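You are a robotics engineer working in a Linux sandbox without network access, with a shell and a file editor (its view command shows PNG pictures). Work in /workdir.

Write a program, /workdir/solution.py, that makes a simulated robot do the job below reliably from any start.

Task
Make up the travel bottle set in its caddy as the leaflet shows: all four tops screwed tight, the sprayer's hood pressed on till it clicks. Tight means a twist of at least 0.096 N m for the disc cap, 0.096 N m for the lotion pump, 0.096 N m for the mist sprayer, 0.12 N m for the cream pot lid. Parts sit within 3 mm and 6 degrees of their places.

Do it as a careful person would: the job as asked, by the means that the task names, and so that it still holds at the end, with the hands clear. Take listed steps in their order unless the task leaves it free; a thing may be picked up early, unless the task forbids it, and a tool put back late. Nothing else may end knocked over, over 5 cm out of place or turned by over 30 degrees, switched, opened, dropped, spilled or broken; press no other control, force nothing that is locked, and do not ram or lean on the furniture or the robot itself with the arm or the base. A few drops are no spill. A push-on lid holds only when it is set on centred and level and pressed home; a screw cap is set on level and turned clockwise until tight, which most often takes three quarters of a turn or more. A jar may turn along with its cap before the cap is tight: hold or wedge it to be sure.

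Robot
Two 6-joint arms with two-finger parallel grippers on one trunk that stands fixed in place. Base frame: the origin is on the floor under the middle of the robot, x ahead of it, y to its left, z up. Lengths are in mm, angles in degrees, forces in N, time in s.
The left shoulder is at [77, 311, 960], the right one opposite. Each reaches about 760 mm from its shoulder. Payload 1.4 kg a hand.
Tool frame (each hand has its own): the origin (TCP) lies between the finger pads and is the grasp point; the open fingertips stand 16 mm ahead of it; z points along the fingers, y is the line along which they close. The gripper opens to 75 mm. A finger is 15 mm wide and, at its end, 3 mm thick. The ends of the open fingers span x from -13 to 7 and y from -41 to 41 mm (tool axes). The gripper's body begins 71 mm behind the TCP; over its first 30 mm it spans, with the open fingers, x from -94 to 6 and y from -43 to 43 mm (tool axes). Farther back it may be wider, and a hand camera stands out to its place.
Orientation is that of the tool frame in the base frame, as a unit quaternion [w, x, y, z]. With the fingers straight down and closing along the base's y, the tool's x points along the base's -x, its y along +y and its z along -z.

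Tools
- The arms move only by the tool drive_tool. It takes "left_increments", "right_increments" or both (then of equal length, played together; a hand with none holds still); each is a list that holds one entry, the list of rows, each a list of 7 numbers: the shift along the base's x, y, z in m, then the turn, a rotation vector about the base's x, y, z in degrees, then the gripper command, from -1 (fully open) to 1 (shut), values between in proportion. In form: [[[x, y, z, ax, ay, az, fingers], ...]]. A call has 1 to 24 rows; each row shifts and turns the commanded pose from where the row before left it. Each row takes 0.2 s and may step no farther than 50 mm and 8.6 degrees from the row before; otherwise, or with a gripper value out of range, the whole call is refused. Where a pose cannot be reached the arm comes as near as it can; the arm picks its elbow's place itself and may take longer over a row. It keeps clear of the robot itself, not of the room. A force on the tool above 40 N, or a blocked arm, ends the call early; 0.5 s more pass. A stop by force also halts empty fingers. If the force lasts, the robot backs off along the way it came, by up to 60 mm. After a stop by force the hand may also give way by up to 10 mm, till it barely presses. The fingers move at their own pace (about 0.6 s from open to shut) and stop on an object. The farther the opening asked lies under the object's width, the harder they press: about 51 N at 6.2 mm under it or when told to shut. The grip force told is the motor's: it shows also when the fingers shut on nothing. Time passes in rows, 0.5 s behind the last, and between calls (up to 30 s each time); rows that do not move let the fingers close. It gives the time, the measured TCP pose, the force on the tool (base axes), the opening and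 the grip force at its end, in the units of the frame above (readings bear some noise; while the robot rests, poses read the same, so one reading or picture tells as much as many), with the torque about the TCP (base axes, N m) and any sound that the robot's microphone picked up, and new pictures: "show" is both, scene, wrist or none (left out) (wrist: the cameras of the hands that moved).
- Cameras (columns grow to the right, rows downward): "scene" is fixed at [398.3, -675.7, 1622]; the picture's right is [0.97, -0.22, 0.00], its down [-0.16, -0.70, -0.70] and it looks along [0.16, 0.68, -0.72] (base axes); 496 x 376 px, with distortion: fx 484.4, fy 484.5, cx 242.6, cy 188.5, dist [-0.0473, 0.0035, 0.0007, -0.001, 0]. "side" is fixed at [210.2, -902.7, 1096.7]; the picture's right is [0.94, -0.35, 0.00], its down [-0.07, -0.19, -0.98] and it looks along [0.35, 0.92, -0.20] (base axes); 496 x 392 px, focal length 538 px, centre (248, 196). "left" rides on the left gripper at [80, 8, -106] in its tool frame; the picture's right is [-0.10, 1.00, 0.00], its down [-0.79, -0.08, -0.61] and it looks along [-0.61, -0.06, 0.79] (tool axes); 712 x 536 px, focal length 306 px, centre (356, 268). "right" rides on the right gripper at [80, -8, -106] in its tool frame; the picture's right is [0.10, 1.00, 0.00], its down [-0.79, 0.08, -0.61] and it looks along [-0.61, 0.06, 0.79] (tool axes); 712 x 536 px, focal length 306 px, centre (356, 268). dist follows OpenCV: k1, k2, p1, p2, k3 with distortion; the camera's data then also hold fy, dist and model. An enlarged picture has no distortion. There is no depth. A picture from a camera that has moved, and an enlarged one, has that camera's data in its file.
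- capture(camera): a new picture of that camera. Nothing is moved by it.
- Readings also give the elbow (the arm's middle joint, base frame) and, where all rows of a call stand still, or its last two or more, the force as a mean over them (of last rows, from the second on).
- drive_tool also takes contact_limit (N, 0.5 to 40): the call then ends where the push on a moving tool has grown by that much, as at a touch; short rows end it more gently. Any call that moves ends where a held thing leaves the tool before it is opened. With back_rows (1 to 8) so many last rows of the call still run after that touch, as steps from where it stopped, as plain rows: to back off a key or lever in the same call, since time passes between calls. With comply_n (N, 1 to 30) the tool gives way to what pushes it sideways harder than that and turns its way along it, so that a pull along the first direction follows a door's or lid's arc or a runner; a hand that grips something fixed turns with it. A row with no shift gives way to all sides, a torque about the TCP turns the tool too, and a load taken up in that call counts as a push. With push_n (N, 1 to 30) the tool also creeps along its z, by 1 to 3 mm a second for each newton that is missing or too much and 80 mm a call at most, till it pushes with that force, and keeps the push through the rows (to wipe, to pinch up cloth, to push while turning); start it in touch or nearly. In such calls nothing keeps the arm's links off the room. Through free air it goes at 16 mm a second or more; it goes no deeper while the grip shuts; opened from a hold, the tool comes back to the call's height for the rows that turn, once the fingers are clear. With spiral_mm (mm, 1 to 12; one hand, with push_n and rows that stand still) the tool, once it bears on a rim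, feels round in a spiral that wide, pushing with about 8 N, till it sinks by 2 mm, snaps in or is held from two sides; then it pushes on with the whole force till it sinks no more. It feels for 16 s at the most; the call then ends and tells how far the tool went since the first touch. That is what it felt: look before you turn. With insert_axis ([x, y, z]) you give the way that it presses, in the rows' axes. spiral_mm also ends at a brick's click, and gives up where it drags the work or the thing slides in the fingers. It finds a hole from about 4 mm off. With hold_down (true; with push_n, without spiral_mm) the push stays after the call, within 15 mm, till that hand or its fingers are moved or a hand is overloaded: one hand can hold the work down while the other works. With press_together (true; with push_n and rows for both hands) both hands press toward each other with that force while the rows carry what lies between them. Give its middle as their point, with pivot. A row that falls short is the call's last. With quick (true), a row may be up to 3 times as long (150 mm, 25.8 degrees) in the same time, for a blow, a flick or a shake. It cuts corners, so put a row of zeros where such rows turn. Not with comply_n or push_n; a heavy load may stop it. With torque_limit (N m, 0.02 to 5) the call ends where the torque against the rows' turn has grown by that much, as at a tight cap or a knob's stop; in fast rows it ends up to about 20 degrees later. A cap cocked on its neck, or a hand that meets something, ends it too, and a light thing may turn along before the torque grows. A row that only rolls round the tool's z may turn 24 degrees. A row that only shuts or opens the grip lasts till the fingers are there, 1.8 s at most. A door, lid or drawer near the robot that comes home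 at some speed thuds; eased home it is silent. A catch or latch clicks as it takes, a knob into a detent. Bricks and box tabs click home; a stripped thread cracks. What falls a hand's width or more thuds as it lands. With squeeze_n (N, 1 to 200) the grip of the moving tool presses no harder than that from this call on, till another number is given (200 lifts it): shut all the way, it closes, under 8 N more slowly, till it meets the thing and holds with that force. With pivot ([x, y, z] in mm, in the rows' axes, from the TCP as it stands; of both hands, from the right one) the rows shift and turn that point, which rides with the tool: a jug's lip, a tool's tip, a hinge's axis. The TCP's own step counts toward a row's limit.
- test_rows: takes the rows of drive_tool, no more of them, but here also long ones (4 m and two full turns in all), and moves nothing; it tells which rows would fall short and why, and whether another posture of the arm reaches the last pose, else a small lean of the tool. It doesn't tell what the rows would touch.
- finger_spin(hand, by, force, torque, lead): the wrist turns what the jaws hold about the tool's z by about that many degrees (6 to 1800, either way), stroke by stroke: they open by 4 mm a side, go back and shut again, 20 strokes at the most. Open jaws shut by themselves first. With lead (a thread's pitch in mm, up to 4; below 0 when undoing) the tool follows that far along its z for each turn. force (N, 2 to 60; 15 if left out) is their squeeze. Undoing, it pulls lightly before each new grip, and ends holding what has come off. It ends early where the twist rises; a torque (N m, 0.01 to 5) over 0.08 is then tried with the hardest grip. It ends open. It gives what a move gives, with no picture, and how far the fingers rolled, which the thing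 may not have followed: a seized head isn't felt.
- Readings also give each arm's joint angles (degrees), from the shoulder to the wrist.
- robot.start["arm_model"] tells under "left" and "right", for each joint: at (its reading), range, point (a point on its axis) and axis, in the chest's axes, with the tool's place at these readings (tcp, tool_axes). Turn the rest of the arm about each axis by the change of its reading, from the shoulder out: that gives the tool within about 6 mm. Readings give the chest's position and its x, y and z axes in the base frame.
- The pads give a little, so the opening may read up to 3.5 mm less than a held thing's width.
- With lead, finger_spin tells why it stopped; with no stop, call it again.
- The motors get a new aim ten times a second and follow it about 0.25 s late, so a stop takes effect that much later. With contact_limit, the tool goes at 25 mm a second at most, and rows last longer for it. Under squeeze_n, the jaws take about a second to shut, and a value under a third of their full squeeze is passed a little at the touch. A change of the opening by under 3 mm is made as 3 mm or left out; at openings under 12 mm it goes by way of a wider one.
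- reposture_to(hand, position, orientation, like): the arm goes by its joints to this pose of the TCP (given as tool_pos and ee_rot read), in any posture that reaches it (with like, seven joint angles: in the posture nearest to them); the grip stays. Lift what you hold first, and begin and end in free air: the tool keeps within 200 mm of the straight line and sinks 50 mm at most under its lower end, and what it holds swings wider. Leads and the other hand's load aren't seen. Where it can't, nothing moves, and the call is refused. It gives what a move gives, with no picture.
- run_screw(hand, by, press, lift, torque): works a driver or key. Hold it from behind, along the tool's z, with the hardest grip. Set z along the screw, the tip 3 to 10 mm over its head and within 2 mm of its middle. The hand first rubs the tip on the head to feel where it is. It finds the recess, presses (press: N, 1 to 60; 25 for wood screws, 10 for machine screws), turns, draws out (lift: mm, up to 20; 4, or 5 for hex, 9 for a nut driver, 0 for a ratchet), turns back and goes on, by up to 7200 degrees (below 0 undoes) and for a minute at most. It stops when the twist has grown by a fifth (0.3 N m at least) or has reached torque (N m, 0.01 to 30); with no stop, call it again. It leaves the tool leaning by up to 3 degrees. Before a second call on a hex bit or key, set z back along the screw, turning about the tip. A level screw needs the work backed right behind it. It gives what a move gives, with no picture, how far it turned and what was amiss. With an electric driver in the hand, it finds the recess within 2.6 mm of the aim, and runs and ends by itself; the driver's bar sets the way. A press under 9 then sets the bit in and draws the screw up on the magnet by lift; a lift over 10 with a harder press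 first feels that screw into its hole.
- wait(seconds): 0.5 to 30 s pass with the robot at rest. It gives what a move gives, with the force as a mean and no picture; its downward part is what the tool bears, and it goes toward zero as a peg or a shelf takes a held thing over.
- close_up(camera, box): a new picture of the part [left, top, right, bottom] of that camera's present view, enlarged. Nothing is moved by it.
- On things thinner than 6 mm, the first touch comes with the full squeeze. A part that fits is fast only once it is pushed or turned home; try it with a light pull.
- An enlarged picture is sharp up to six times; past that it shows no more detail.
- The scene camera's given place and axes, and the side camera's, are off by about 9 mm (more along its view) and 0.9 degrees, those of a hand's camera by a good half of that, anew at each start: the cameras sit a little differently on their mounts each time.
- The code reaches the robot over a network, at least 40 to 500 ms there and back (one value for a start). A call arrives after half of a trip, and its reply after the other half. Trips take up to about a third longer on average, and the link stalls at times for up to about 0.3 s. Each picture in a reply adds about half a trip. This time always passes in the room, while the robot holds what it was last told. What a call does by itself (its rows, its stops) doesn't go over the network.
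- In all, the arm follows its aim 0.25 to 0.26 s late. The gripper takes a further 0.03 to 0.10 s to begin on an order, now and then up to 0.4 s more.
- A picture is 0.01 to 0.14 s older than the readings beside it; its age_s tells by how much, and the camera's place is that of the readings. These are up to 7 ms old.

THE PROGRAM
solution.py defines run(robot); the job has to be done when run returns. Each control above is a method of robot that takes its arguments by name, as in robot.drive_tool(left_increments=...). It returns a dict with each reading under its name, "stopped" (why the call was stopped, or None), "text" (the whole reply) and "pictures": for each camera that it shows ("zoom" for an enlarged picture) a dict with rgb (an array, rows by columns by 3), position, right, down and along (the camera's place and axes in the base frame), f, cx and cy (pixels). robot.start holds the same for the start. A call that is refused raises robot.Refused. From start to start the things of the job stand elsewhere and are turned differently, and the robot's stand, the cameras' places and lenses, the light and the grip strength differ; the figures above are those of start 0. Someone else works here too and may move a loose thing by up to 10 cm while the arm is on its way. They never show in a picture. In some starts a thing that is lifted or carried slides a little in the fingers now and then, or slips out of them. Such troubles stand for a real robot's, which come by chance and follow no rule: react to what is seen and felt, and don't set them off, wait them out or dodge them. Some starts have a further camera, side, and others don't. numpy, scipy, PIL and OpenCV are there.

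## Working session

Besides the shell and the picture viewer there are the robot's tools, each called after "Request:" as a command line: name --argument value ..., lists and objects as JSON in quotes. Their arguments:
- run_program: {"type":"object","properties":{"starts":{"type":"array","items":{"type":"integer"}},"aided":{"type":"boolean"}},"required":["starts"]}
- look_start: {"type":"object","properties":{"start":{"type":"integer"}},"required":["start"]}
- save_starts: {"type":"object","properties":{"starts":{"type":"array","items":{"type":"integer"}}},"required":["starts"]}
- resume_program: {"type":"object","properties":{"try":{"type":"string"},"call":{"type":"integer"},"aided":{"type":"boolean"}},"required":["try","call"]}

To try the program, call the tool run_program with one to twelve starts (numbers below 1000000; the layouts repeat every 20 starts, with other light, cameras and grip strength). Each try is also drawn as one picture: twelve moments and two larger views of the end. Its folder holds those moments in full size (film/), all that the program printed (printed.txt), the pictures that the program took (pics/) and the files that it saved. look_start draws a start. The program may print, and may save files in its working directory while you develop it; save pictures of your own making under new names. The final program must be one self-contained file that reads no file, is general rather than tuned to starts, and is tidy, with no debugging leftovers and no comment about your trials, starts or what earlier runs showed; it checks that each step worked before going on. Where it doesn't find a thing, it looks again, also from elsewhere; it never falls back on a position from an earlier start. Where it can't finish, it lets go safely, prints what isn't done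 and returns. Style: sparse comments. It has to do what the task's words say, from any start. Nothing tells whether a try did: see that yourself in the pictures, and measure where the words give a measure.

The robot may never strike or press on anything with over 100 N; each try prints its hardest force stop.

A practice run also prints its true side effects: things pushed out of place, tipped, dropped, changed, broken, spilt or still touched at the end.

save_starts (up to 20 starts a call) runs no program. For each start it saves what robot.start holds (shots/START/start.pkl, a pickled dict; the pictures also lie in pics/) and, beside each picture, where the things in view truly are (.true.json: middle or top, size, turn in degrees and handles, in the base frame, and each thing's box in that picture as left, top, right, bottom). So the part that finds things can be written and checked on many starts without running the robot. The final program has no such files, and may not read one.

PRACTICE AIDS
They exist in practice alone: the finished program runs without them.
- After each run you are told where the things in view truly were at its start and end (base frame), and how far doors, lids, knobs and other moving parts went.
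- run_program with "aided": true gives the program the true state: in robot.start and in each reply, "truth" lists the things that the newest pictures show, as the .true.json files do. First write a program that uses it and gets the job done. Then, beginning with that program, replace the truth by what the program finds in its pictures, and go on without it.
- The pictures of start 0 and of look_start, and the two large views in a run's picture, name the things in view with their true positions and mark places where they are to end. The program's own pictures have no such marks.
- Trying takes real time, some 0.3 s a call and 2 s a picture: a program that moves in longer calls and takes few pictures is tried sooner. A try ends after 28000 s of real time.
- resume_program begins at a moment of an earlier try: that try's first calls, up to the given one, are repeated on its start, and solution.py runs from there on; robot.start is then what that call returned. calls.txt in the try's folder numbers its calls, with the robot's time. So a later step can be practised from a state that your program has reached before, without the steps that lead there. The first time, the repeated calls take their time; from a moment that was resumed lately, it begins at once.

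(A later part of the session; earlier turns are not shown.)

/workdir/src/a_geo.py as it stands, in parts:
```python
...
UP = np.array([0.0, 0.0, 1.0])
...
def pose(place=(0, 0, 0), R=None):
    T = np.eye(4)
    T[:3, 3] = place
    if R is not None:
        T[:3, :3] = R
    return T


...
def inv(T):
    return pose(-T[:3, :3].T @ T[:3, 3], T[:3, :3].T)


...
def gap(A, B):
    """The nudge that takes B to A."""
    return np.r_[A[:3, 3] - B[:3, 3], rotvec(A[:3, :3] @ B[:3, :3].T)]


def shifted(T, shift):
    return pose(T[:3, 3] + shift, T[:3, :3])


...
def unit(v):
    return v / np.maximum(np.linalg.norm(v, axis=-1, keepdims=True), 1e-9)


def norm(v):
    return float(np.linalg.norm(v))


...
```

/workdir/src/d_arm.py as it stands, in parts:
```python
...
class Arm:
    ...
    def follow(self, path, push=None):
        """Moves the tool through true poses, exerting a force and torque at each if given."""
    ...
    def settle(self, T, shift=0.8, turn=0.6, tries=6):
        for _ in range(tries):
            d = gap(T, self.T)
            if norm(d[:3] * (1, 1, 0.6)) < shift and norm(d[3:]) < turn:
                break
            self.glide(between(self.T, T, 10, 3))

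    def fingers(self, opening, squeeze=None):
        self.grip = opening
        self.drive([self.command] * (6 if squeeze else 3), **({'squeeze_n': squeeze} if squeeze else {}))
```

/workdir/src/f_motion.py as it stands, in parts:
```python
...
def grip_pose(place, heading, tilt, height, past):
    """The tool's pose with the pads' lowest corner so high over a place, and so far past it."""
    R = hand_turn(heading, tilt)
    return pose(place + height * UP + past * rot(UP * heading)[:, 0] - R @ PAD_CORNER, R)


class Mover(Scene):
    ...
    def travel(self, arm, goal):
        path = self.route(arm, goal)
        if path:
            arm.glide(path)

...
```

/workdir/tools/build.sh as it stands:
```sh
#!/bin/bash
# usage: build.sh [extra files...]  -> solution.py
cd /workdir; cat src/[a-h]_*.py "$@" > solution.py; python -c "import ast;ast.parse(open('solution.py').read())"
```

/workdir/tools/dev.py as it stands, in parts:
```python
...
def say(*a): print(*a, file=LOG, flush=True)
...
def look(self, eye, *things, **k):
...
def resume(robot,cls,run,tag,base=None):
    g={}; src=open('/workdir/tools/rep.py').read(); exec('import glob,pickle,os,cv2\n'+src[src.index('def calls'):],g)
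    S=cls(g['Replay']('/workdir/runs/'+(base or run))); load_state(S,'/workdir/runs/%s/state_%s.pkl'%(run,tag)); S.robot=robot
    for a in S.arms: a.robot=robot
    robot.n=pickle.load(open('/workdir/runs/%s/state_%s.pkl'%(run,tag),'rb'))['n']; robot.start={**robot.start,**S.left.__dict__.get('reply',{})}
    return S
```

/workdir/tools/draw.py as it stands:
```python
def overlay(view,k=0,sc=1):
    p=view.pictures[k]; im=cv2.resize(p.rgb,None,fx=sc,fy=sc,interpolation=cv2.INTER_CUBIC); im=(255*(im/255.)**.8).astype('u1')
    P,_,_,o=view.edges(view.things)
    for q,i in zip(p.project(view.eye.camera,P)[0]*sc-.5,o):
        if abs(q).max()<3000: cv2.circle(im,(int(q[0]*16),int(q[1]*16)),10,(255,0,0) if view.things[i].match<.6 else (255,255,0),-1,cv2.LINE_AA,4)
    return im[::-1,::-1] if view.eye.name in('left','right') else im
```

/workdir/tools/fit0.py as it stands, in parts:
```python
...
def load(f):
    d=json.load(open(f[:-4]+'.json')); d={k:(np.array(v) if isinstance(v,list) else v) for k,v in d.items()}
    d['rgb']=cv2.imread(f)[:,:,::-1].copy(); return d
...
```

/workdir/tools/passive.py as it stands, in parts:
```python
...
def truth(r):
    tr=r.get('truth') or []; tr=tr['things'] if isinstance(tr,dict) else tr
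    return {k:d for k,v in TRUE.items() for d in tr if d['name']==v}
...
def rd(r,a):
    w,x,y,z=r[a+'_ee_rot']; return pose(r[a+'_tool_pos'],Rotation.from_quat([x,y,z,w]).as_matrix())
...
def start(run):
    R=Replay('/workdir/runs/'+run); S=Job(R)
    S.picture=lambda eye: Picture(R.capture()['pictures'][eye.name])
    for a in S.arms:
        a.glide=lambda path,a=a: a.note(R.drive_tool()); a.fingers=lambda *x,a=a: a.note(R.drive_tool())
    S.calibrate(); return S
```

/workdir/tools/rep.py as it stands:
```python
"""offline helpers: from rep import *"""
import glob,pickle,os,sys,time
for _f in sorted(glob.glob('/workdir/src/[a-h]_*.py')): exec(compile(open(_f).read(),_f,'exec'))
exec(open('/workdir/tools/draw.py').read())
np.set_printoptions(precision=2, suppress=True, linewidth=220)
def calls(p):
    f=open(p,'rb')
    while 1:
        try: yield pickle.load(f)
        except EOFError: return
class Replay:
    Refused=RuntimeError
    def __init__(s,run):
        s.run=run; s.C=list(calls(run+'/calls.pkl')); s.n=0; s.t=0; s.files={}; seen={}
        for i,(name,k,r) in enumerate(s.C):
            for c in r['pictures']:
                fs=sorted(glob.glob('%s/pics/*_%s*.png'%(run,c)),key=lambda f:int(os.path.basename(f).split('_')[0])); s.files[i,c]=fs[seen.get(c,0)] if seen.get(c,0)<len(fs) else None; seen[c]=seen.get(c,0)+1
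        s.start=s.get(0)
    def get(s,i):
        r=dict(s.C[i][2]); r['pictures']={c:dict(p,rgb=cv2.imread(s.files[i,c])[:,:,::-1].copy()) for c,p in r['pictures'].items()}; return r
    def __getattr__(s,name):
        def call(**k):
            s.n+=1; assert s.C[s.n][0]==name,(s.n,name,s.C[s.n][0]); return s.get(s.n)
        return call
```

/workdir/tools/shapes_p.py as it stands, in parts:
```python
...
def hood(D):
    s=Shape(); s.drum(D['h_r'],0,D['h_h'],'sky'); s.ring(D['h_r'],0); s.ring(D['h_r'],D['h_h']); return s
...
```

```bash
cd /workdir && cat > tools/x10.py <<'E'
@guarded
def run(robot):
    S=resume(robot,Job,'016_start7','hood_on'); arm=S.left; hood=S.named['hood']
    def goal(height,heading=-22,tilt=44): return grip_pose(hood.place,heading,tilt,25.5+height,0)
    d0=arm.drive; arm.drive=lambda c,**k: d0(c+[c[-1]]*2,**k)
    arm.fingers(0,20)
    def show(tag,r): say(tag,gap(arm.T,touch),arm.force,r['time'],r.get('heard'),r['stopped'] and r['stopped'][:50],[ t['centre'] for t in (r.get('truth') or []) if 'hood' in t['name']])
    S.travel(arm,goal(14)); S.look(arm,S.caddy,hood); arm.settle(goal(4))
    touch=goal(-1); out=unit((hood.place-arm.shoulder)*(1,1,0)); W=np.r_[.08*out-UP,0,0,0]
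    arm.follow([touch],[3*W]); show('3',arm.reply)
    for F in (12,14,16,18,21):
        fs=[*np.linspace(3,F,8)[1:],F,F,F,F,*np.linspace(F,3,6)[1:]]
        stopped=arm.follow([touch]*len(fs),[f*W for f in fs]); show('ramp %.1f'%F,arm.reply)
        if stopped: break
    arm.follow([shifted(arm.T,8*UP)])
    S.look(arm,S.caddy,hood)
E
tools/build.sh tools/dev.py tools/x10.py
```

```text
(no output)
```

Request:
resume_program --try "runs/016_start7" --call 386 --aided true

```text
start 7: the program ran to its end; ended at 646 s after 14 calls; force stops 0; side effects: none; picture: runs/020_start7/film.png
truly, at the start (base frame, mm): green refill bottle middle [500.0, 235.0, 792.0], turned -90.0 degrees; orange refill bottle middle [500.0, 160.0, 792.0], turned -90.0 degrees; blue refill bottle middle [500.0, 85.0, 792.0], turned -90.0 degrees; pink cream pot middle [500.0, 5.0, 773.0], turned -90.0 degrees; disc cap middle [490.0, -75.0, 760.0], turned -90.0 degrees; lotion pump middle [656.0, -110.0, 803.0], turned -90.0 degrees; mist sprayer middle [660.0, -185.0, 802.0], turned -90.0 degrees; sprayer hood middle [555.0, -185.0, 761.0], turned 180.0 degrees; cream pot lid middle [480.0, -160.0, 756.0], turned -90.0 degrees; grey work board middle [575.0, 25.0, 777.0], turned -90.0 degrees; bottle caddy middle [655.0, 110.0, 765.0], turned -90.0 degrees
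truly, at the end (base frame, mm): green refill bottle middle [656.0, 206.0, 798.0], turned -90.0 degrees; orange refill bottle middle [655.0, 142.0, 798.0], turned -91.0 degrees; blue refill bottle middle [654.0, 79.0, 798.0], turned -90.0 degrees; pink cream pot middle [654.0, 13.0, 779.0], turned -91.0 degrees; disc cap middle [490.0, -75.0, 760.0], turned -90.0 degrees; lotion pump middle [657.0, -110.0, 803.0], turned -90.0 degrees; mist sprayer middle [654.0, 79.0, 819.0], turned -48.0 degrees; sprayer hood middle [654.0, 79.0, 861.0], turned -167.0 degrees; cream pot lid middle [480.0, -160.0, 756.0], turned -90.0 degrees; bottle caddy middle [654.0, 111.0, 765.0], turned -91.0 degrees; grey work board middle [575.0, 25.0, 777.0], turned -90.0 degrees; bottle leaflet middle [892.0, 73.0, 873.0], turned -79.0 degrees
```

```bash
cd /workdir && cat runs/020_start7/log.txt | cut -c1-200
```

```text
#389 t=615 look left innov [ 0.3   0.    0.4   0.   -0.01  0.04] board:0.96/25 caddy:0.91/140[ 0.2 -0.1 -0.   0.   0.  -0.1] hood:0.97/103[-0.2 -0.  -0.2 -0.6 -1.1 -0.7] 1.0s
      caddy est-true [ 0.1 -0.2 -0.1] lean 0.1/0 yaw -1/-91.0 [748.0, 782.0]
      hood est-true [-0.7 -0.  -0.3] lean 1.2/0 yaw 20/-167.0 [849.0, 875.0]
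3 [ 0.78 -0.21  0.27 -0.03  0.09  0.06] [ 3.2 -1.5  4.2] 621.5 None None [[655.0, 78.0, 862.0]]
ramp 12.0 [-0.95 -0.46  0.39  0.12  0.42 -0.12] [-0.5  0.3  1.6] 626.0 None None [[654.0, 79.0, 862.0]]
ramp 14.0 [ 0.69 -0.62  0.15  0.1   0.06 -0.06] [-1.2 -0.4  1.7] 630.4 None None [[654.0, 79.0, 862.0]]
  #396 drive_tool stopped: None {'heard': 'snap'}
ramp 16.0 [ 1.04 -1.55 -0.75 -0.28 -0.13 -0.18] [ 0.4 -0.2  1.2] 634.9 snap None [[654.0, 79.0, 861.0]]
ramp 18.0 [-0.59 -0.55 -0.42  0.    0.34 -0.15] [-1.7 -0.2  1.3] 639.4 None None [[652.0, 80.0, 861.0]]
ramp 21.0 [-0.07 -0.67 -0.34 -0.12  0.26  0.03] [0.4 0.1 0.5] 643.8 None None [[653.0, 80.0, 861.0]]
#400 t=645 look left innov [ 0.09  0.12 -0.11  0.05  0.06  0.01] board:0.96/26 caddy:0.92/155[-0.3 -0.6 -0.   0.  -0.   0.1] hood:1.00/103[-0.5 -0.1 -1.1  0.4  0.3  0.6] 1.1s
      caddy est-true [-0.2 -0.8 -0.1] lean 0.1/0 yaw -0/-91.0 [748.0, 782.0]
      hood est-true [-1.1 -0.2 -0.4] lean 0.8/0 yaw 21/-167.0 [848.0, 873.0]
```

```bash
cd /workdir; python - <<'E'
import sys; sys.path.insert(0,'tools')
from passive import *
for run in sorted(glob.glob('runs/01[1-6]_*'))+sorted(glob.glob('runs/008*')):
    if not os.path.exists(run+'/calls.pkl'): continue
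    C=list(calls(run+'/calls.pkl')); last={}; hand={}
    for i,(n,k,r) in enumerate(C):
        for a in('left','right'):
            if a+'_tool_pos' in r: hand[a]=np.array(r[a+'_tool_pos'])
        for nm,d in truth(r).items():
            c=np.array(d['centre'],float)
            if nm in last and norm(c-last[nm][0])>25 and min(norm(h-c) for h in hand.values())>45 and min(norm(h-last[nm][0]) for h in last[nm][2].values())>45:
                print(run[5:],nm,'call',last[nm][1],'->',i,last[nm][0],c,d['yaw'],'hand before',[ (h-last[nm][0]).round() for h in last[nm][2].values()],'after',[(h-last[nm][0]).round() for h in hand.values()])
            last[nm]=(c,i,dict(hand))
E
grep -E "stroke|total|TIGHT|landed|sprayer est" runs/016_start0/log.txt | tail -40 | cut -c1-260; grep -E "TIGHT" runs/01[5-6]*/log.txt
```

```text
013_start2 pot call 130 -> 131 [653.  12. 779.] [623.  19. 779.] -99.0 hand before [array([ -2., 198.,  81.]), array([-271., -398.,  223.])] after [array([ -3., 202.,  81.]), array([-271., -397.,  223.])]
013_start2 pot call 131 -> 132 [623.  19. 779.] [597.  28. 779.] -107.0 hand before [array([ 27., 195.,  81.]), array([-241., -404.,  223.])] after [array([ 28., 199.,  80.]), array([-241., -404.,  223.])]
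013_start2 pot call 147 -> 148 [576.  33. 779.] [550.  50. 779.] -121.0 hand before [array([ 68., 182.,  80.]), array([-194., -418.,  223.])] after [array([ 68., 186.,  79.]), array([-194., -418.,  223.])]
013_start2 pot call 148 -> 149 [550.  50. 779.] [526.  73. 779.] -130.0 hand before [array([ 94., 170.,  79.]), array([-168., -436.,  223.])] after [array([ 94., 174.,  79.]), array([-168., -435.,  223.])]
013_start2 pot call 150 -> 151 [526.  73. 779.] [507.  95. 779.] -139.0 hand before [array([118., 153.,  78.]), array([-144., -458.,  223.])] after [array([121., 155.,  78.]), array([-144., -458.,  223.])]
013_start2 pot call 151 -> 152 [507.  95. 779.] [490. 118. 779.] -148.0 hand before [array([140., 133.,  78.]), array([-125., -480.,  223.])] after [array([142., 132.,  78.]), array([-125., -480.,  223.])]
013_start2 blue call 172 -> 173 [534. 145. 798.] [649.  97. 798.] -77.0 hand before [array([71., 67., 16.]), array([-152., -530.,  204.])] after [array([78., 44., 17.]), array([-152., -530.,  204.])]
013_start2 pot call 172 -> 173 [478. 109. 779.] [663.  33. 779.] -77.0 hand before [array([127., 103.,  35.]), array([ -96., -494.,  223.])] after [array([134.,  80.,  36.]), array([ -96., -494.,  223.])]
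013_start2 disc call 172 -> 173 [652. 221. 846.] [614. 235. 849.] -10.0 hand before [array([-47.,  -9., -32.]), array([-270., -606.,  156.])] after [array([-40., -32., -31.]), array([-270., -606.,  156.])]
013_start2 caddy call 172 -> 173 [561. 163. 764.] [641. 129. 765.] -77.0 hand before [array([44., 49., 50.]), array([-179., -548.,  238.])] after [array([50., 26., 51.]), array([-179., -548.,  238.])]
013_start2 blue call 192 -> 193 [619. 144. 798.] [693. 151. 799.] -54.0 hand before [array([35., 96., -9.]), array([-237., -529.,  204.])] after [array([ 13.,  78., -10.]), array([-237., -530.,  204.])]
013_start2 pot call 192 -> 193 [589.  85. 779.] [732.  97. 780.] -54.0 hand before [array([ 65., 156.,  10.]), array([-207., -470.,  223.])] after [array([ 43., 137.,   9.]), array([-207., -471.,  223.])]
013_start2 disc call 192 -> 193 [680. 261. 843.] [617. 258. 844.] 11.0 hand before [array([-26., -20., -54.]), array([-298., -646.,  159.])] after [array([-48., -39., -55.]), array([-298., -647.,  159.])]
013_start2 caddy call 192 -> 193 [634. 173. 764.] [675. 178. 765.] -55.0 hand before [array([20., 68., 25.]), array([-252., -558.,  238.])] after [array([-2., 49., 24.]), array([-252., -559.,  238.])]
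013_start2 pot call 208 -> 209 [607.  79. 779.] [582.  85. 779.] -124.0 hand before [array([ 53., 152.,   6.]), array([-225., -464.,  223.])] after [array([ 53., 147.,   5.]), array([-225., -464.,  223.])]
013_start2 blue call 212 -> 213 [612. 147. 798.] [682. 128. 798.] -64.0 hand before [array([ 52.,  87., -13.]), array([-230., -532.,  204.])] after [array([ 17.,  63., -15.]), array([-230., -532.,  204.])]
013_start2 pot call 212 -> 213 [569.  96. 779.] [711.  68. 779.] -64.0 hand before [array([ 94., 138.,   6.]), array([-187., -482.,  223.])] after [array([ 60., 114.,   4.]), array([-187., -482.,  223.])]
013_start2 disc call 212 -> 213 [695. 244. 843.] [626. 245. 843.] 2.0 hand before [array([-32., -10., -58.]), array([-313., -630.,  159.])] after [array([-66., -34., -60.]), array([-313., -630.,  159.])]
013_start2 caddy call 212 -> 213 [633. 171. 765.] [668. 157. 765.] -64.0 hand before [array([30., 63., 20.]), array([-251., -556.,  237.])] after [array([-4., 39., 18.]), array([-251., -556.,  237.])]
013_start2 pot call 226 -> 227 [670.  85. 779.] [643.  86. 779.] -106.0 hand before [array([ -1., 162.,  -0.]), array([-288., -470.,  223.])] after [array([  0., 161.,  -1.]), array([-288., -470.,  223.])]
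013_start2 pot call 228 -> 229 [620.  86. 779.] [592.  93. 779.] -126.0 hand before [array([ 54., 154.,  -1.]), array([-238., -472.,  223.])] after [array([ 54., 148.,  -2.]), array([-238., -472.,  223.])]
013_start2 blue call 232 -> 233 [629. 151. 798.] [696. 137. 798.] -66.0 hand before [array([ 48.,  89., -20.]), array([-247., -536.,  204.])] after [array([ 16.,  70., -20.]), array([-247., -536.,  204.])]
013_start2 pot call 232 -> 233 [588.  98. 779.] [723.  76. 779.] -66.0 hand before [array([ 89., 142.,  -1.]), array([-206., -484.,  223.])] after [array([ 56., 124.,  -1.]), array([-206., -484.,  223.])]
013_start2 disc call 232 -> 233 [709. 251. 843.] [643. 258. 844.] 1.0 hand before [array([-32., -11., -65.]), array([-327., -636.,  159.])] after [array([-64., -30., -65.]), array([-327., -636.,  159.])]
013_start2 caddy call 232 -> 233 [649. 175. 765.] [684. 166. 765.] -66.0 hand before [array([28., 65., 13.]), array([-267., -560.,  237.])] after [array([-4., 46., 13.]), array([-267., -560.,  237.])]
013_start2 blue call 243 -> 244 [715. 148. 798.] [683. 159. 802.] -62.0 hand before [array([-50.,  88., -20.]), array([-333., -533.,  204.])] after [array([-89.,  89., -12.]), array([-333., -533.,  204.])]
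013_start2 pot call 243 -> 244 [741.  87. 779.] [714. 101. 781.] -62.0 hand before [array([-76., 149.,  -2.]), array([-359., -472.,  223.])] after [array([-115.,  150.,    7.]), array([-359., -472.,  223.])]
013_start2 disc call 243 -> 244 [663. 269. 844.] [623. 274. 853.] 5.0 hand before [array([  2., -33., -66.]), array([-281., -654.,  158.])] after [array([-37., -32., -58.]), array([-281., -654.,  158.])]
013_start2 caddy call 243 -> 244 [703. 177. 765.] [668. 188. 770.] -62.0 hand before [array([-38.,  59.,  12.]), array([-321., -562.,  237.])] after [array([-77.,  60.,  21.]), array([-321., -562.,  237.])]
015_start2 pot call 144 -> 145 [500.   5. 773.] [559. -18. 773.] -96.0 hand before [array([114.,  67.,  90.]), array([-120., -386.,  220.])] after [array([-44., -10.,  60.]), array([-120., -386.,  220.])]
016_start0 sprayer call 234 -> 235 [ 660. -184.  803.] [ 660. -185.  866.] -90.0 hand before [array([-289.,  561.,  215.]), array([-11.,   2.,  45.])] after [array([-289.,  561.,  215.]), array([-11.,   1., 109.])]
016_start0 sprayer call 236 -> 237 [ 660. -185.  866.] [653.  78. 903.] -39.0 hand before [array([-289.,  562.,  152.]), array([-11.,   2.,  46.])] after [array([-289.,  562.,  153.]), array([-17., 264.,  86.])]
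016_start0 sprayer call 254 -> 255 [646.  76. 871.] [656.  82. 842.] -56.0 hand before [array([-275.,  301.,  149.]), array([-8.,  2., 49.])] after [array([-275.,  301.,  149.]), array([ 1.,  5., 20.])]
016_start0 sprayer call 263 -> 264 [657.  82. 839.] [657.  82. 900.] -55.0 hand before [array([-286.,  295.,  181.]), array([-10.,   1.,  50.])] after [array([-286.,  295.,  181.]), array([ -9.,  -0., 111.])]
016_start0 sprayer call 278 -> 279 [655.  80. 879.] [656.  81. 840.] -59.0 hand before [array([-284.,  297.,  141.]), array([-11.,   1.,  50.])] after [array([-284.,  297.,  141.]), array([-10.,   3.,  10.])]
   landed orange 0.4
   landed blue 0.5
   landed pot 1.1
   landed pot 4.9
   landed pot 0.0
      sprayer est-true [-1.4 -0.4 -0.5] lean 0.0/0 yaw 4/-90.0 [754.0, 851.0]
      sprayer est-true [ 0.4 -0.  -0.5] lean 0.0/0 yaw 4/-90.0 [754.0, 851.0]
      sprayer est-true [-2.6  0.7 -1.2] lean 0.6/0 yaw 4/-90.0 [818.0, 915.0]
      sprayer est-true [-2.3 -2.2 -1. ] lean 0.3/1 yaw 55/-39.0 [854.0, 951.0]
      sprayer est-true [-2.2 -1.4 -1.3] lean 0.1/1 yaw 56/-38.0 [848.0, 945.0]
      sprayer est-true [-2.  -2.5 -0.4] lean 0.3/2 yaw 56/-56.0 [793.0, 891.0]
   landed sprayer 14.3
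      sprayer est-true [-0.5 -1.1  1.2] lean 0.6/1 yaw 53/-59.0 [853.0, 950.0]
      sprayer est-true [-1.8 -1.4 -0.8] lean 0.1/1 yaw 53/-59.0 [848.0, 946.0]
      sprayer est-true [-1.7 -2.4 -1. ] lean 0.2/1 yaw 53/-59.0 [791.0, 888.0]
   landed sprayer -0.8
   stroke sprayer 50.0 [0.   0.04 0.01] base 0.05 24.9 17.3
      sprayer est-true [ 1.1  0.4 -0.6] lean 0.0/0 yaw 0/-108.0 [776.0, 873.0]
      sprayer est-true [ 0.1  0.1 -0.7] lean 0.1/0 yaw 0/-108.0 [776.0, 873.0]
      sprayer est-true [ 0.2  0.3 -0.5] lean 0.1/0 yaw 0/-108.0 [776.0, 873.0]
   total 50.0 height 82.6 yaw 2 caddy [649.41 105.19 724.71] -0.912807113162555
   stroke sprayer 92.5 [-0.01  0.02 -0.04  0.01 -0.04] base 0.05 24.9 38.5
      sprayer est-true [ 0.1 -0.  -0.3] lean 0.1/0 yaw -93/161.0 [776.0, 873.0]
   total 142.5 height 81.8 yaw -90 caddy [649.32 105.02 724.71] -0.8849936021737128
   stroke sprayer 92.5 [0.02 0.   0.   0.02 0.05] base 0.05 24.7 37.1
      sprayer est-true [-0.2 -0.5 -0. ] lean 0.1/0 yaw 176/70.0 [775.0, 872.0]
   total 235.0 height 81.1 yaw 177 caddy [649.33 104.39 724.71] -0.9640521450093357
   stroke sprayer 92.5 [0.02 0.02 0.   0.03 0.01] base 0.06 24.7 37.8
      sprayer est-true [-0.   0.  -0.8] lean 0.1/0 yaw 83/-23.0 [774.0, 871.0]
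   total 327.5 height 80.3 yaw 85 caddy [649.09 104.85 724.72] -0.8883865180950198
   stroke sprayer 92.5 [ 0.   -0.01  0.    0.02  0.01] base 0.06 24.9 38.2
      sprayer est-true [ 0.3  1.3 -0.5] lean 0.1/0 yaw -10/-115.0 [773.0, 870.0]
   total 420.0 height 79.6 yaw -8 caddy [649.46 106.08 724.72] -0.7336373162019562
   stroke sprayer 92.5 [-0.02  0.02  0.   -0.01 -0.02] base 0.06 24.9 39.5
      sprayer est-true [-0.   0.  -0.4] lean 0.1/0 yaw -102/153.0 [773.0, 870.0]
   total 512.5 height 78.7 yaw -100 caddy [649.16 105.1  724.72] -0.9587530357864282
   stroke sprayer 77.5 [0.05 0.07 0.14 0.14 0.19 0.18 0.18 0.11 0.18 0.24] base 0.07 24.9 37.6
      sprayer est-true [ 0.2 -0.7 -0.3] lean 0.0/0 yaw -179/81.0 [772.0, 869.0]
TIGHT sprayer True 590.0 height 77.8 caddy [649.24 105.62 724.71] -1.4423780172028
      sprayer est-true [2.9 0.6 0.7] lean 0.1/0 yaw -178/81.0 [772.0, 869.0]
runs/015_start4/log.txt:TIGHT disc True 735.0 height 76.6 caddy [643.51 121.01 747.27] 0.17413984035966432
runs/015_start4/log.txt:TIGHT pump True 735.0 height 76.8 caddy [644.17 121.34 747.24] -0.591969120576169
runs/016_start0/log.txt:TIGHT sprayer True 590.0 height 77.8 caddy [649.24 105.62 724.71] -1.4423780172028
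runs/016_start3/log.txt:TIGHT sprayer True 735.0 height 76.9 caddy [654.09  83.79 744.72] 0.4424415928371114
runs/016_start5/log.txt:TIGHT sprayer True 737.5 height 76.9 caddy [627.3  114.56 778.5 ] -1.370576006525714
runs/016_start7/log.txt:TIGHT sprayer True 735.0 height 76.9 caddy [647.14 107.27 767.93] -0.8651361760637136
```

```bash
cd /workdir && for s in 3 5 7; do echo == $s; grep -B2 -A3 "landed sprayer" runs/016_start$s/log.txt | grep -E "sprayer est|landed" | cut -c1-200; grep -B3 -A1 "TIGHT" runs/016_start$s/log.txt | grep -E "stroke|est-true|TIGHT" | grep -v caddy.est | cut -c1-200; grep stroke runs/016_start$s/log.txt | tail -2; done; echo; grep -A40 "landed sprayer 14.3" runs/016_start0/log.txt | cut -c1-220 | head -60; sed -n 140,146p runs/015_start2/calls.txt; grep -n -B12 -A3 TROUBLE runs/015_start2/log.txt | cut -c1-200 | head -40
```

```text
== 3
   landed sprayer -0.7
TIGHT sprayer True 735.0 height 76.9 caddy [654.09  83.79 744.72] 0.4424415928371114
   stroke sprayer 97.5 [ 0.    0.    0.04 -0.01 -0.01] base 0.05 24.8 34.2
   stroke sprayer 87.5 [ 0.02 -0.01  0.02 -0.02  0.05  0.07  0.13  0.13  0.14  0.1   0.13  0.13  0.16  0.3 ] base 0.06 24.8 34.8
== 5
   landed sprayer -1.1
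TIGHT sprayer True 737.5 height 76.9 caddy [627.3  114.56 778.5 ] -1.370576006525714
   stroke sprayer 105.0 [-0.03  0.    0.   -0.01 -0.03  0.    0.04] base 0.05 25.1 33.5
   stroke sprayer 70.0 [ 0.    0.   -0.02  0.02  0.07  0.17  0.14  0.12  0.16  0.31] base 0.05 24.8 32.7
== 7
   landed sprayer 1.4
TIGHT sprayer True 735.0 height 76.9 caddy [647.14 107.27 767.93] -0.8651361760637136
   stroke sprayer 97.5 [ 0.02 -0.01 -0.02 -0.02  0.01 -0.01  0.    0.08  0.05  0.08  0.14] base 0.05 24.9 36.5
   stroke sprayer 12.5 [0.22 0.36] base 0.05 24.9 39.4

   landed sprayer 14.3
#266 t=394 look right innov [ 0.48  0.4  -1.54 -0.08  0.01  0.02] board:0.00/15 caddy:0.81/63[3.4 4.6 0.  0.  0.  0.5] blue:0.74/102[ 2.8  2.2 -0.2  0.3  0.1 -0. ] sprayer:0.66/182[ 0.6  0.4 -1.6 -0.1 -0.   0. ] 2.0s
      caddy est-true [ 2.9  4.3 -0.1] lean 0.1/0 yaw 0/-90.0 [748.0, 782.0]
      blue est-true [2.3 3.1 0.3] lean 0.1/0 yaw 1/-90.0 [754.0, 843.0]
      sprayer est-true [-0.5 -1.1  1.2] lean 0.6/1 yaw 53/-59.0 [853.0, 950.0]
      share caddy 0.18 0.04 match 0.81
      share blue 0.21 0.74 match 0.74
      hold sprayer match 0.66 -> 0.43 [ 7.36  0.48 16.65  0.4  78.89 -3.02] (np.float64(0.49541300092784385), np.float64(0.2979784358887537))
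#271 t=400 look right innov [ 0.22 -0.84 -0.35 -0.06 -0.03  0.02] board:1.00/16 caddy:0.79/66[-1.1 -0.  -0.  -0.  -0.  -0.1] blue:0.74/104[-1.2 -0.  -0.  -0.  -0.  -0.2] sprayer:0.66/182[ 0.3 -0.8 -0.4 -0.1 -0.1  0. ] 1.
      caddy est-true [ 1.   1.  -0.1] lean 0.1/0 yaw -0/-90.0 [748.0, 782.0]
      blue est-true [0.2 0.5 0.4] lean 0.1/0 yaw 1/-90.0 [754.0, 843.0]
      sprayer est-true [-1.8 -1.4 -0.8] lean 0.1/1 yaw 53/-59.0 [848.0, 946.0]
      share caddy 0.19 0.08 match 0.79
      share blue 0.26 0.72 match 0.74
      hold sprayer match 0.66 -> 0.54 [ 7.11  0.78 19.99  0.67 79.81 -3.46] (np.float64(0.5105062764689018), np.float64(0.4062255496783161))
      sink 64.1 aim 64.8 [-0.7   0.19  0.   -0.04  0.13  0.21] 0
      sink 56.1 aim 60.8 [-0.69 -0.02  0.   -0.07  0.35  0.1 ] 0
      sink 53.9 aim 56.8 [-0.7   0.01  0.   -0.09  0.27  0.14] 0
#280 t=411 look right innov [ 0.11 -0.05  1.19  0.02 -0.02 -0.02] board:1.00/20 caddy:0.89/306[-0.6 -0.  -0.  -0.   0.  -0.2] blue:0.92/204[-0.6 -0.  -0.   0.   0.  -0.4] pot:0.50/127 sprayer:0.74/144[ 0.2 -0.   1.2  0. 
      caddy est-true [ 0.3  0.4 -0.1] lean 0.1/0 yaw -0/-90.0 [748.0, 782.0]
      blue est-true [-0.4 -0.   0.3] lean 0.1/0 yaw 0/-90.0 [754.0, 843.0]
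      sprayer est-true [-1.7 -2.4 -1. ] lean 0.2/1 yaw 53/-59.0 [791.0, 888.0]
      share caddy 0.59 0.23 match 0.89
      share blue 0.79 0.18 match 0.92
      hold sprayer match 0.74 -> 0.85 [ 0.18  0.08  0.05  0.45 -1.59 -0.17] (np.float64(0.8052829838416244), np.float64(-0.39177275521393484))
      sink 3.7 aim 4.2 [-0.    0.28  0.   -0.16  0.04 -0.09] 0
      sink 0.5 aim 0.2 [-0.77 -0.19  0.   -0.16  0.21 -0.14] 0
      sink -0.1 aim -3.8 [-0.31  0.01 -0.   -0.13  0.12 -0.13] 0
      sink -0.6 aim -7.8 [ 0.07  0.21 -0.   -0.06 -0.03 -0.11] 0
      sink -1.9 aim -0.6 [-0.43  0.26 -0.   -0.03  0.09  0.02] 3
      sink -3.8 aim -1.9 [-0.61  0.13 -0.    0.33  0.17  0.15] 4.5
   landed sprayer -0.8
STATE sprayer_on call 288
   stroke sprayer 50.0 [0.   0.04 0.01] base 0.05 24.9 17.3
#295 t=430 look right innov [-0.12 -0.01 -0.53 -0.04 -0.15  0.08] board:0.95/21 caddy:0.85/503[ 1.2 -0.1 -0.   0.   0.  -0.1] blue:1.00/103[ 0.5 -0.7 -0.  -0.  -0.  -2.3] sprayer:0.89/187[ 0.4 -0.7  0.  -0.  -0.1 -2.4] 1
      caddy est-true [ 0.4  0.3 -0.1] lean 0.1/0 yaw -0/-90.0 [748.0, 782.0]
      blue est-true [1.1 0.5 0.3] lean 0.0/0 yaw -2/-93.0 [754.0, 843.0]
      sprayer est-true [ 1.1  0.4 -0.6] lean 0.0/0 yaw 0/-108.0 [776.0, 873.0]
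      share caddy 0.79 0.41 match 0.85
      share blue 0.85 0.06 match 1.00
      share sprayer 0.87 0.42 match 0.89
140 206.8 s drive_tool
141 208.3 s drive_tool
142 210.2 s drive_tool
143 210.3 s capture
144 213.1 s drive_tool
145 216.0 s drive_tool
146 216.2 s capture
```

```bash
cd /workdir && python - <<'E'
import sys; sys.path.insert(0,'tools')
from passive import *
C=list(calls('runs/020_start7/calls.pkl'))
for n,k,r in C:
    if n=='capture': print(r.keys(), r['text'][:300], r['pictures']['left'].keys()); break
def given(p):
    U,_,V=np.linalg.svd(np.c_[p['right'],p['down'],p['along']]); return pose(p['position'],U@V)
last=None;M=[]
for n,k,r in C:
    if n=='drive_tool': last=r
    elif n=='capture': M.append(inv(rd(last,'left'))@given(r['pictures']['left']))
print([gap(m,M[0]) for m in M])
for s in range(8):
    r=pickle.load(open('shots/%d/start.pkl'%s,'rb'))
    print(s,gap(inv(rd(r,'left'))@given(r['pictures']['left']),M[0]),(inv(rd(r,'right'))@given(r['pictures']['right']))[:3,3], r['pictures']['left']['f'])
E
cat tools/draw.py; cat shots/0/pics/*left*.true.json 2>/dev/null | head -c 900; ls shots/0 shots/0/pics
```

```text
dict_keys(['stopped', 'text', 'taken', 'truth', 'pictures']) taken dict_keys(['position', 'right', 'down', 'along', 'f', 'cx', 'cy', 'age_s'])
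[array([0., 0., 0., 0., 0., 0.]), array([-0.61,  0.19, -0.29,  0.06,  0.11,  0.06])]
0 [ 0.46  0.03  0.96 -0.06  0.11 -0.06] [  79.79   -7.87 -106.08] 306.3
1 [ 0.2  -0.08  0.85 -0.11 -0.09  0.11] [  79.16   -8.09 -106.08] 306.3
2 [ 0.17  0.51  0.13 -0.16  0.29  0.06] [  79.12   -8.01 -105.97] 306.3
3 [ 0.29 -0.1   0.12 -0.02  0.14  0.08] [  79.87   -7.81 -105.79] 306.3
4 [ 0.35 -0.1  -0.06 -0.05  0.09 -0.01] [  80.04   -7.83 -105.88] 306.3
5 [ 0.15  0.45  0.31 -0.17 -0.03  0.07] [  79.44   -8.1  -106.12] 306.3
6 [ 0.99 -0.08  0.77  0.08  0.04 -0.02] [  79.46   -7.35 -105.82] 306.3
7 [ 0.87  0.4   0.23 -0.04 -0.02  0.09] [  79.59   -7.02 -105.84] 306.3
def overlay(view,k=0,sc=1):
    p=view.pictures[k]; im=cv2.resize(p.rgb,None,fx=sc,fy=sc,interpolation=cv2.INTER_CUBIC); im=(255*(im/255.)**.8).astype('u1')
    P,_,_,o=view.edges(view.things)
    for q,i in zip(p.project(view.eye.camera,P)[0]*sc-.5,o):
        if abs(q).max()<3000: cv2.circle(im,(int(q[0]*16),int(q[1]*16)),10,(255,0,0) if view.things[i].match<.6 else (255,255,0),-1,cv2.LINE_AA,4)
    return im[::-1,::-1] if view.eye.name in('left','right') else im
{"time_s": 0.0, "things": [{"name": "green refill bottle", "centre": [500.0, 235.0, 792.0], "size": [34.0, 34.0, 89.0], "yaw": -90.0, "tilt": 0, "foot_top_z": [748.0, 837.0]}, {"name": "orange refill bottle", "centre": [500.0, 160.0, 792.0], "size": [34.0, 34.0, 89.0], "yaw": -90.0, "tilt": 0, "foot_top_z": [748.0, 837.0], "box": [133, 311, 185, 368]}, {"name": "blue refill bottle", "centre": [500.0, 85.0, 792.0], "size": [34.0, 34.0, 89.0], "yaw": -90.0, "tilt": 0, "foot_top_z": [748.0, 837.0], "box": [80, 314, 144, 374]}, {"name": "pink cream pot", "centre": [500.0, 5.0, 773.0], "size": [42.0, 42.0, 51.0], "yaw": -90.0, "tilt": 0, "foot_top_z": [748.0, 799.0],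 "box": [41, 315, 99, 358]}, {"name": "disc cap", "centre": [490.0, -75.0, 760.0], "size": [26.0, 26.0, 24.0], "yaw": -90.0, "tilt": 0, "foot_top_z": [748.0, 772.0], "box": [6, 317, 39, 340]}, {"name": "lotion pump", "centre": [65shots/0:
pics
start.pkl

shots/0/pics:
000_left.json
000_left.png
000_left.true.json
000_right.json
000_right.png
000_right.true.json
000_scene.json
000_scene.png
000_scene.true.json
000_side.json
000_side.png
000_side.true.json
```

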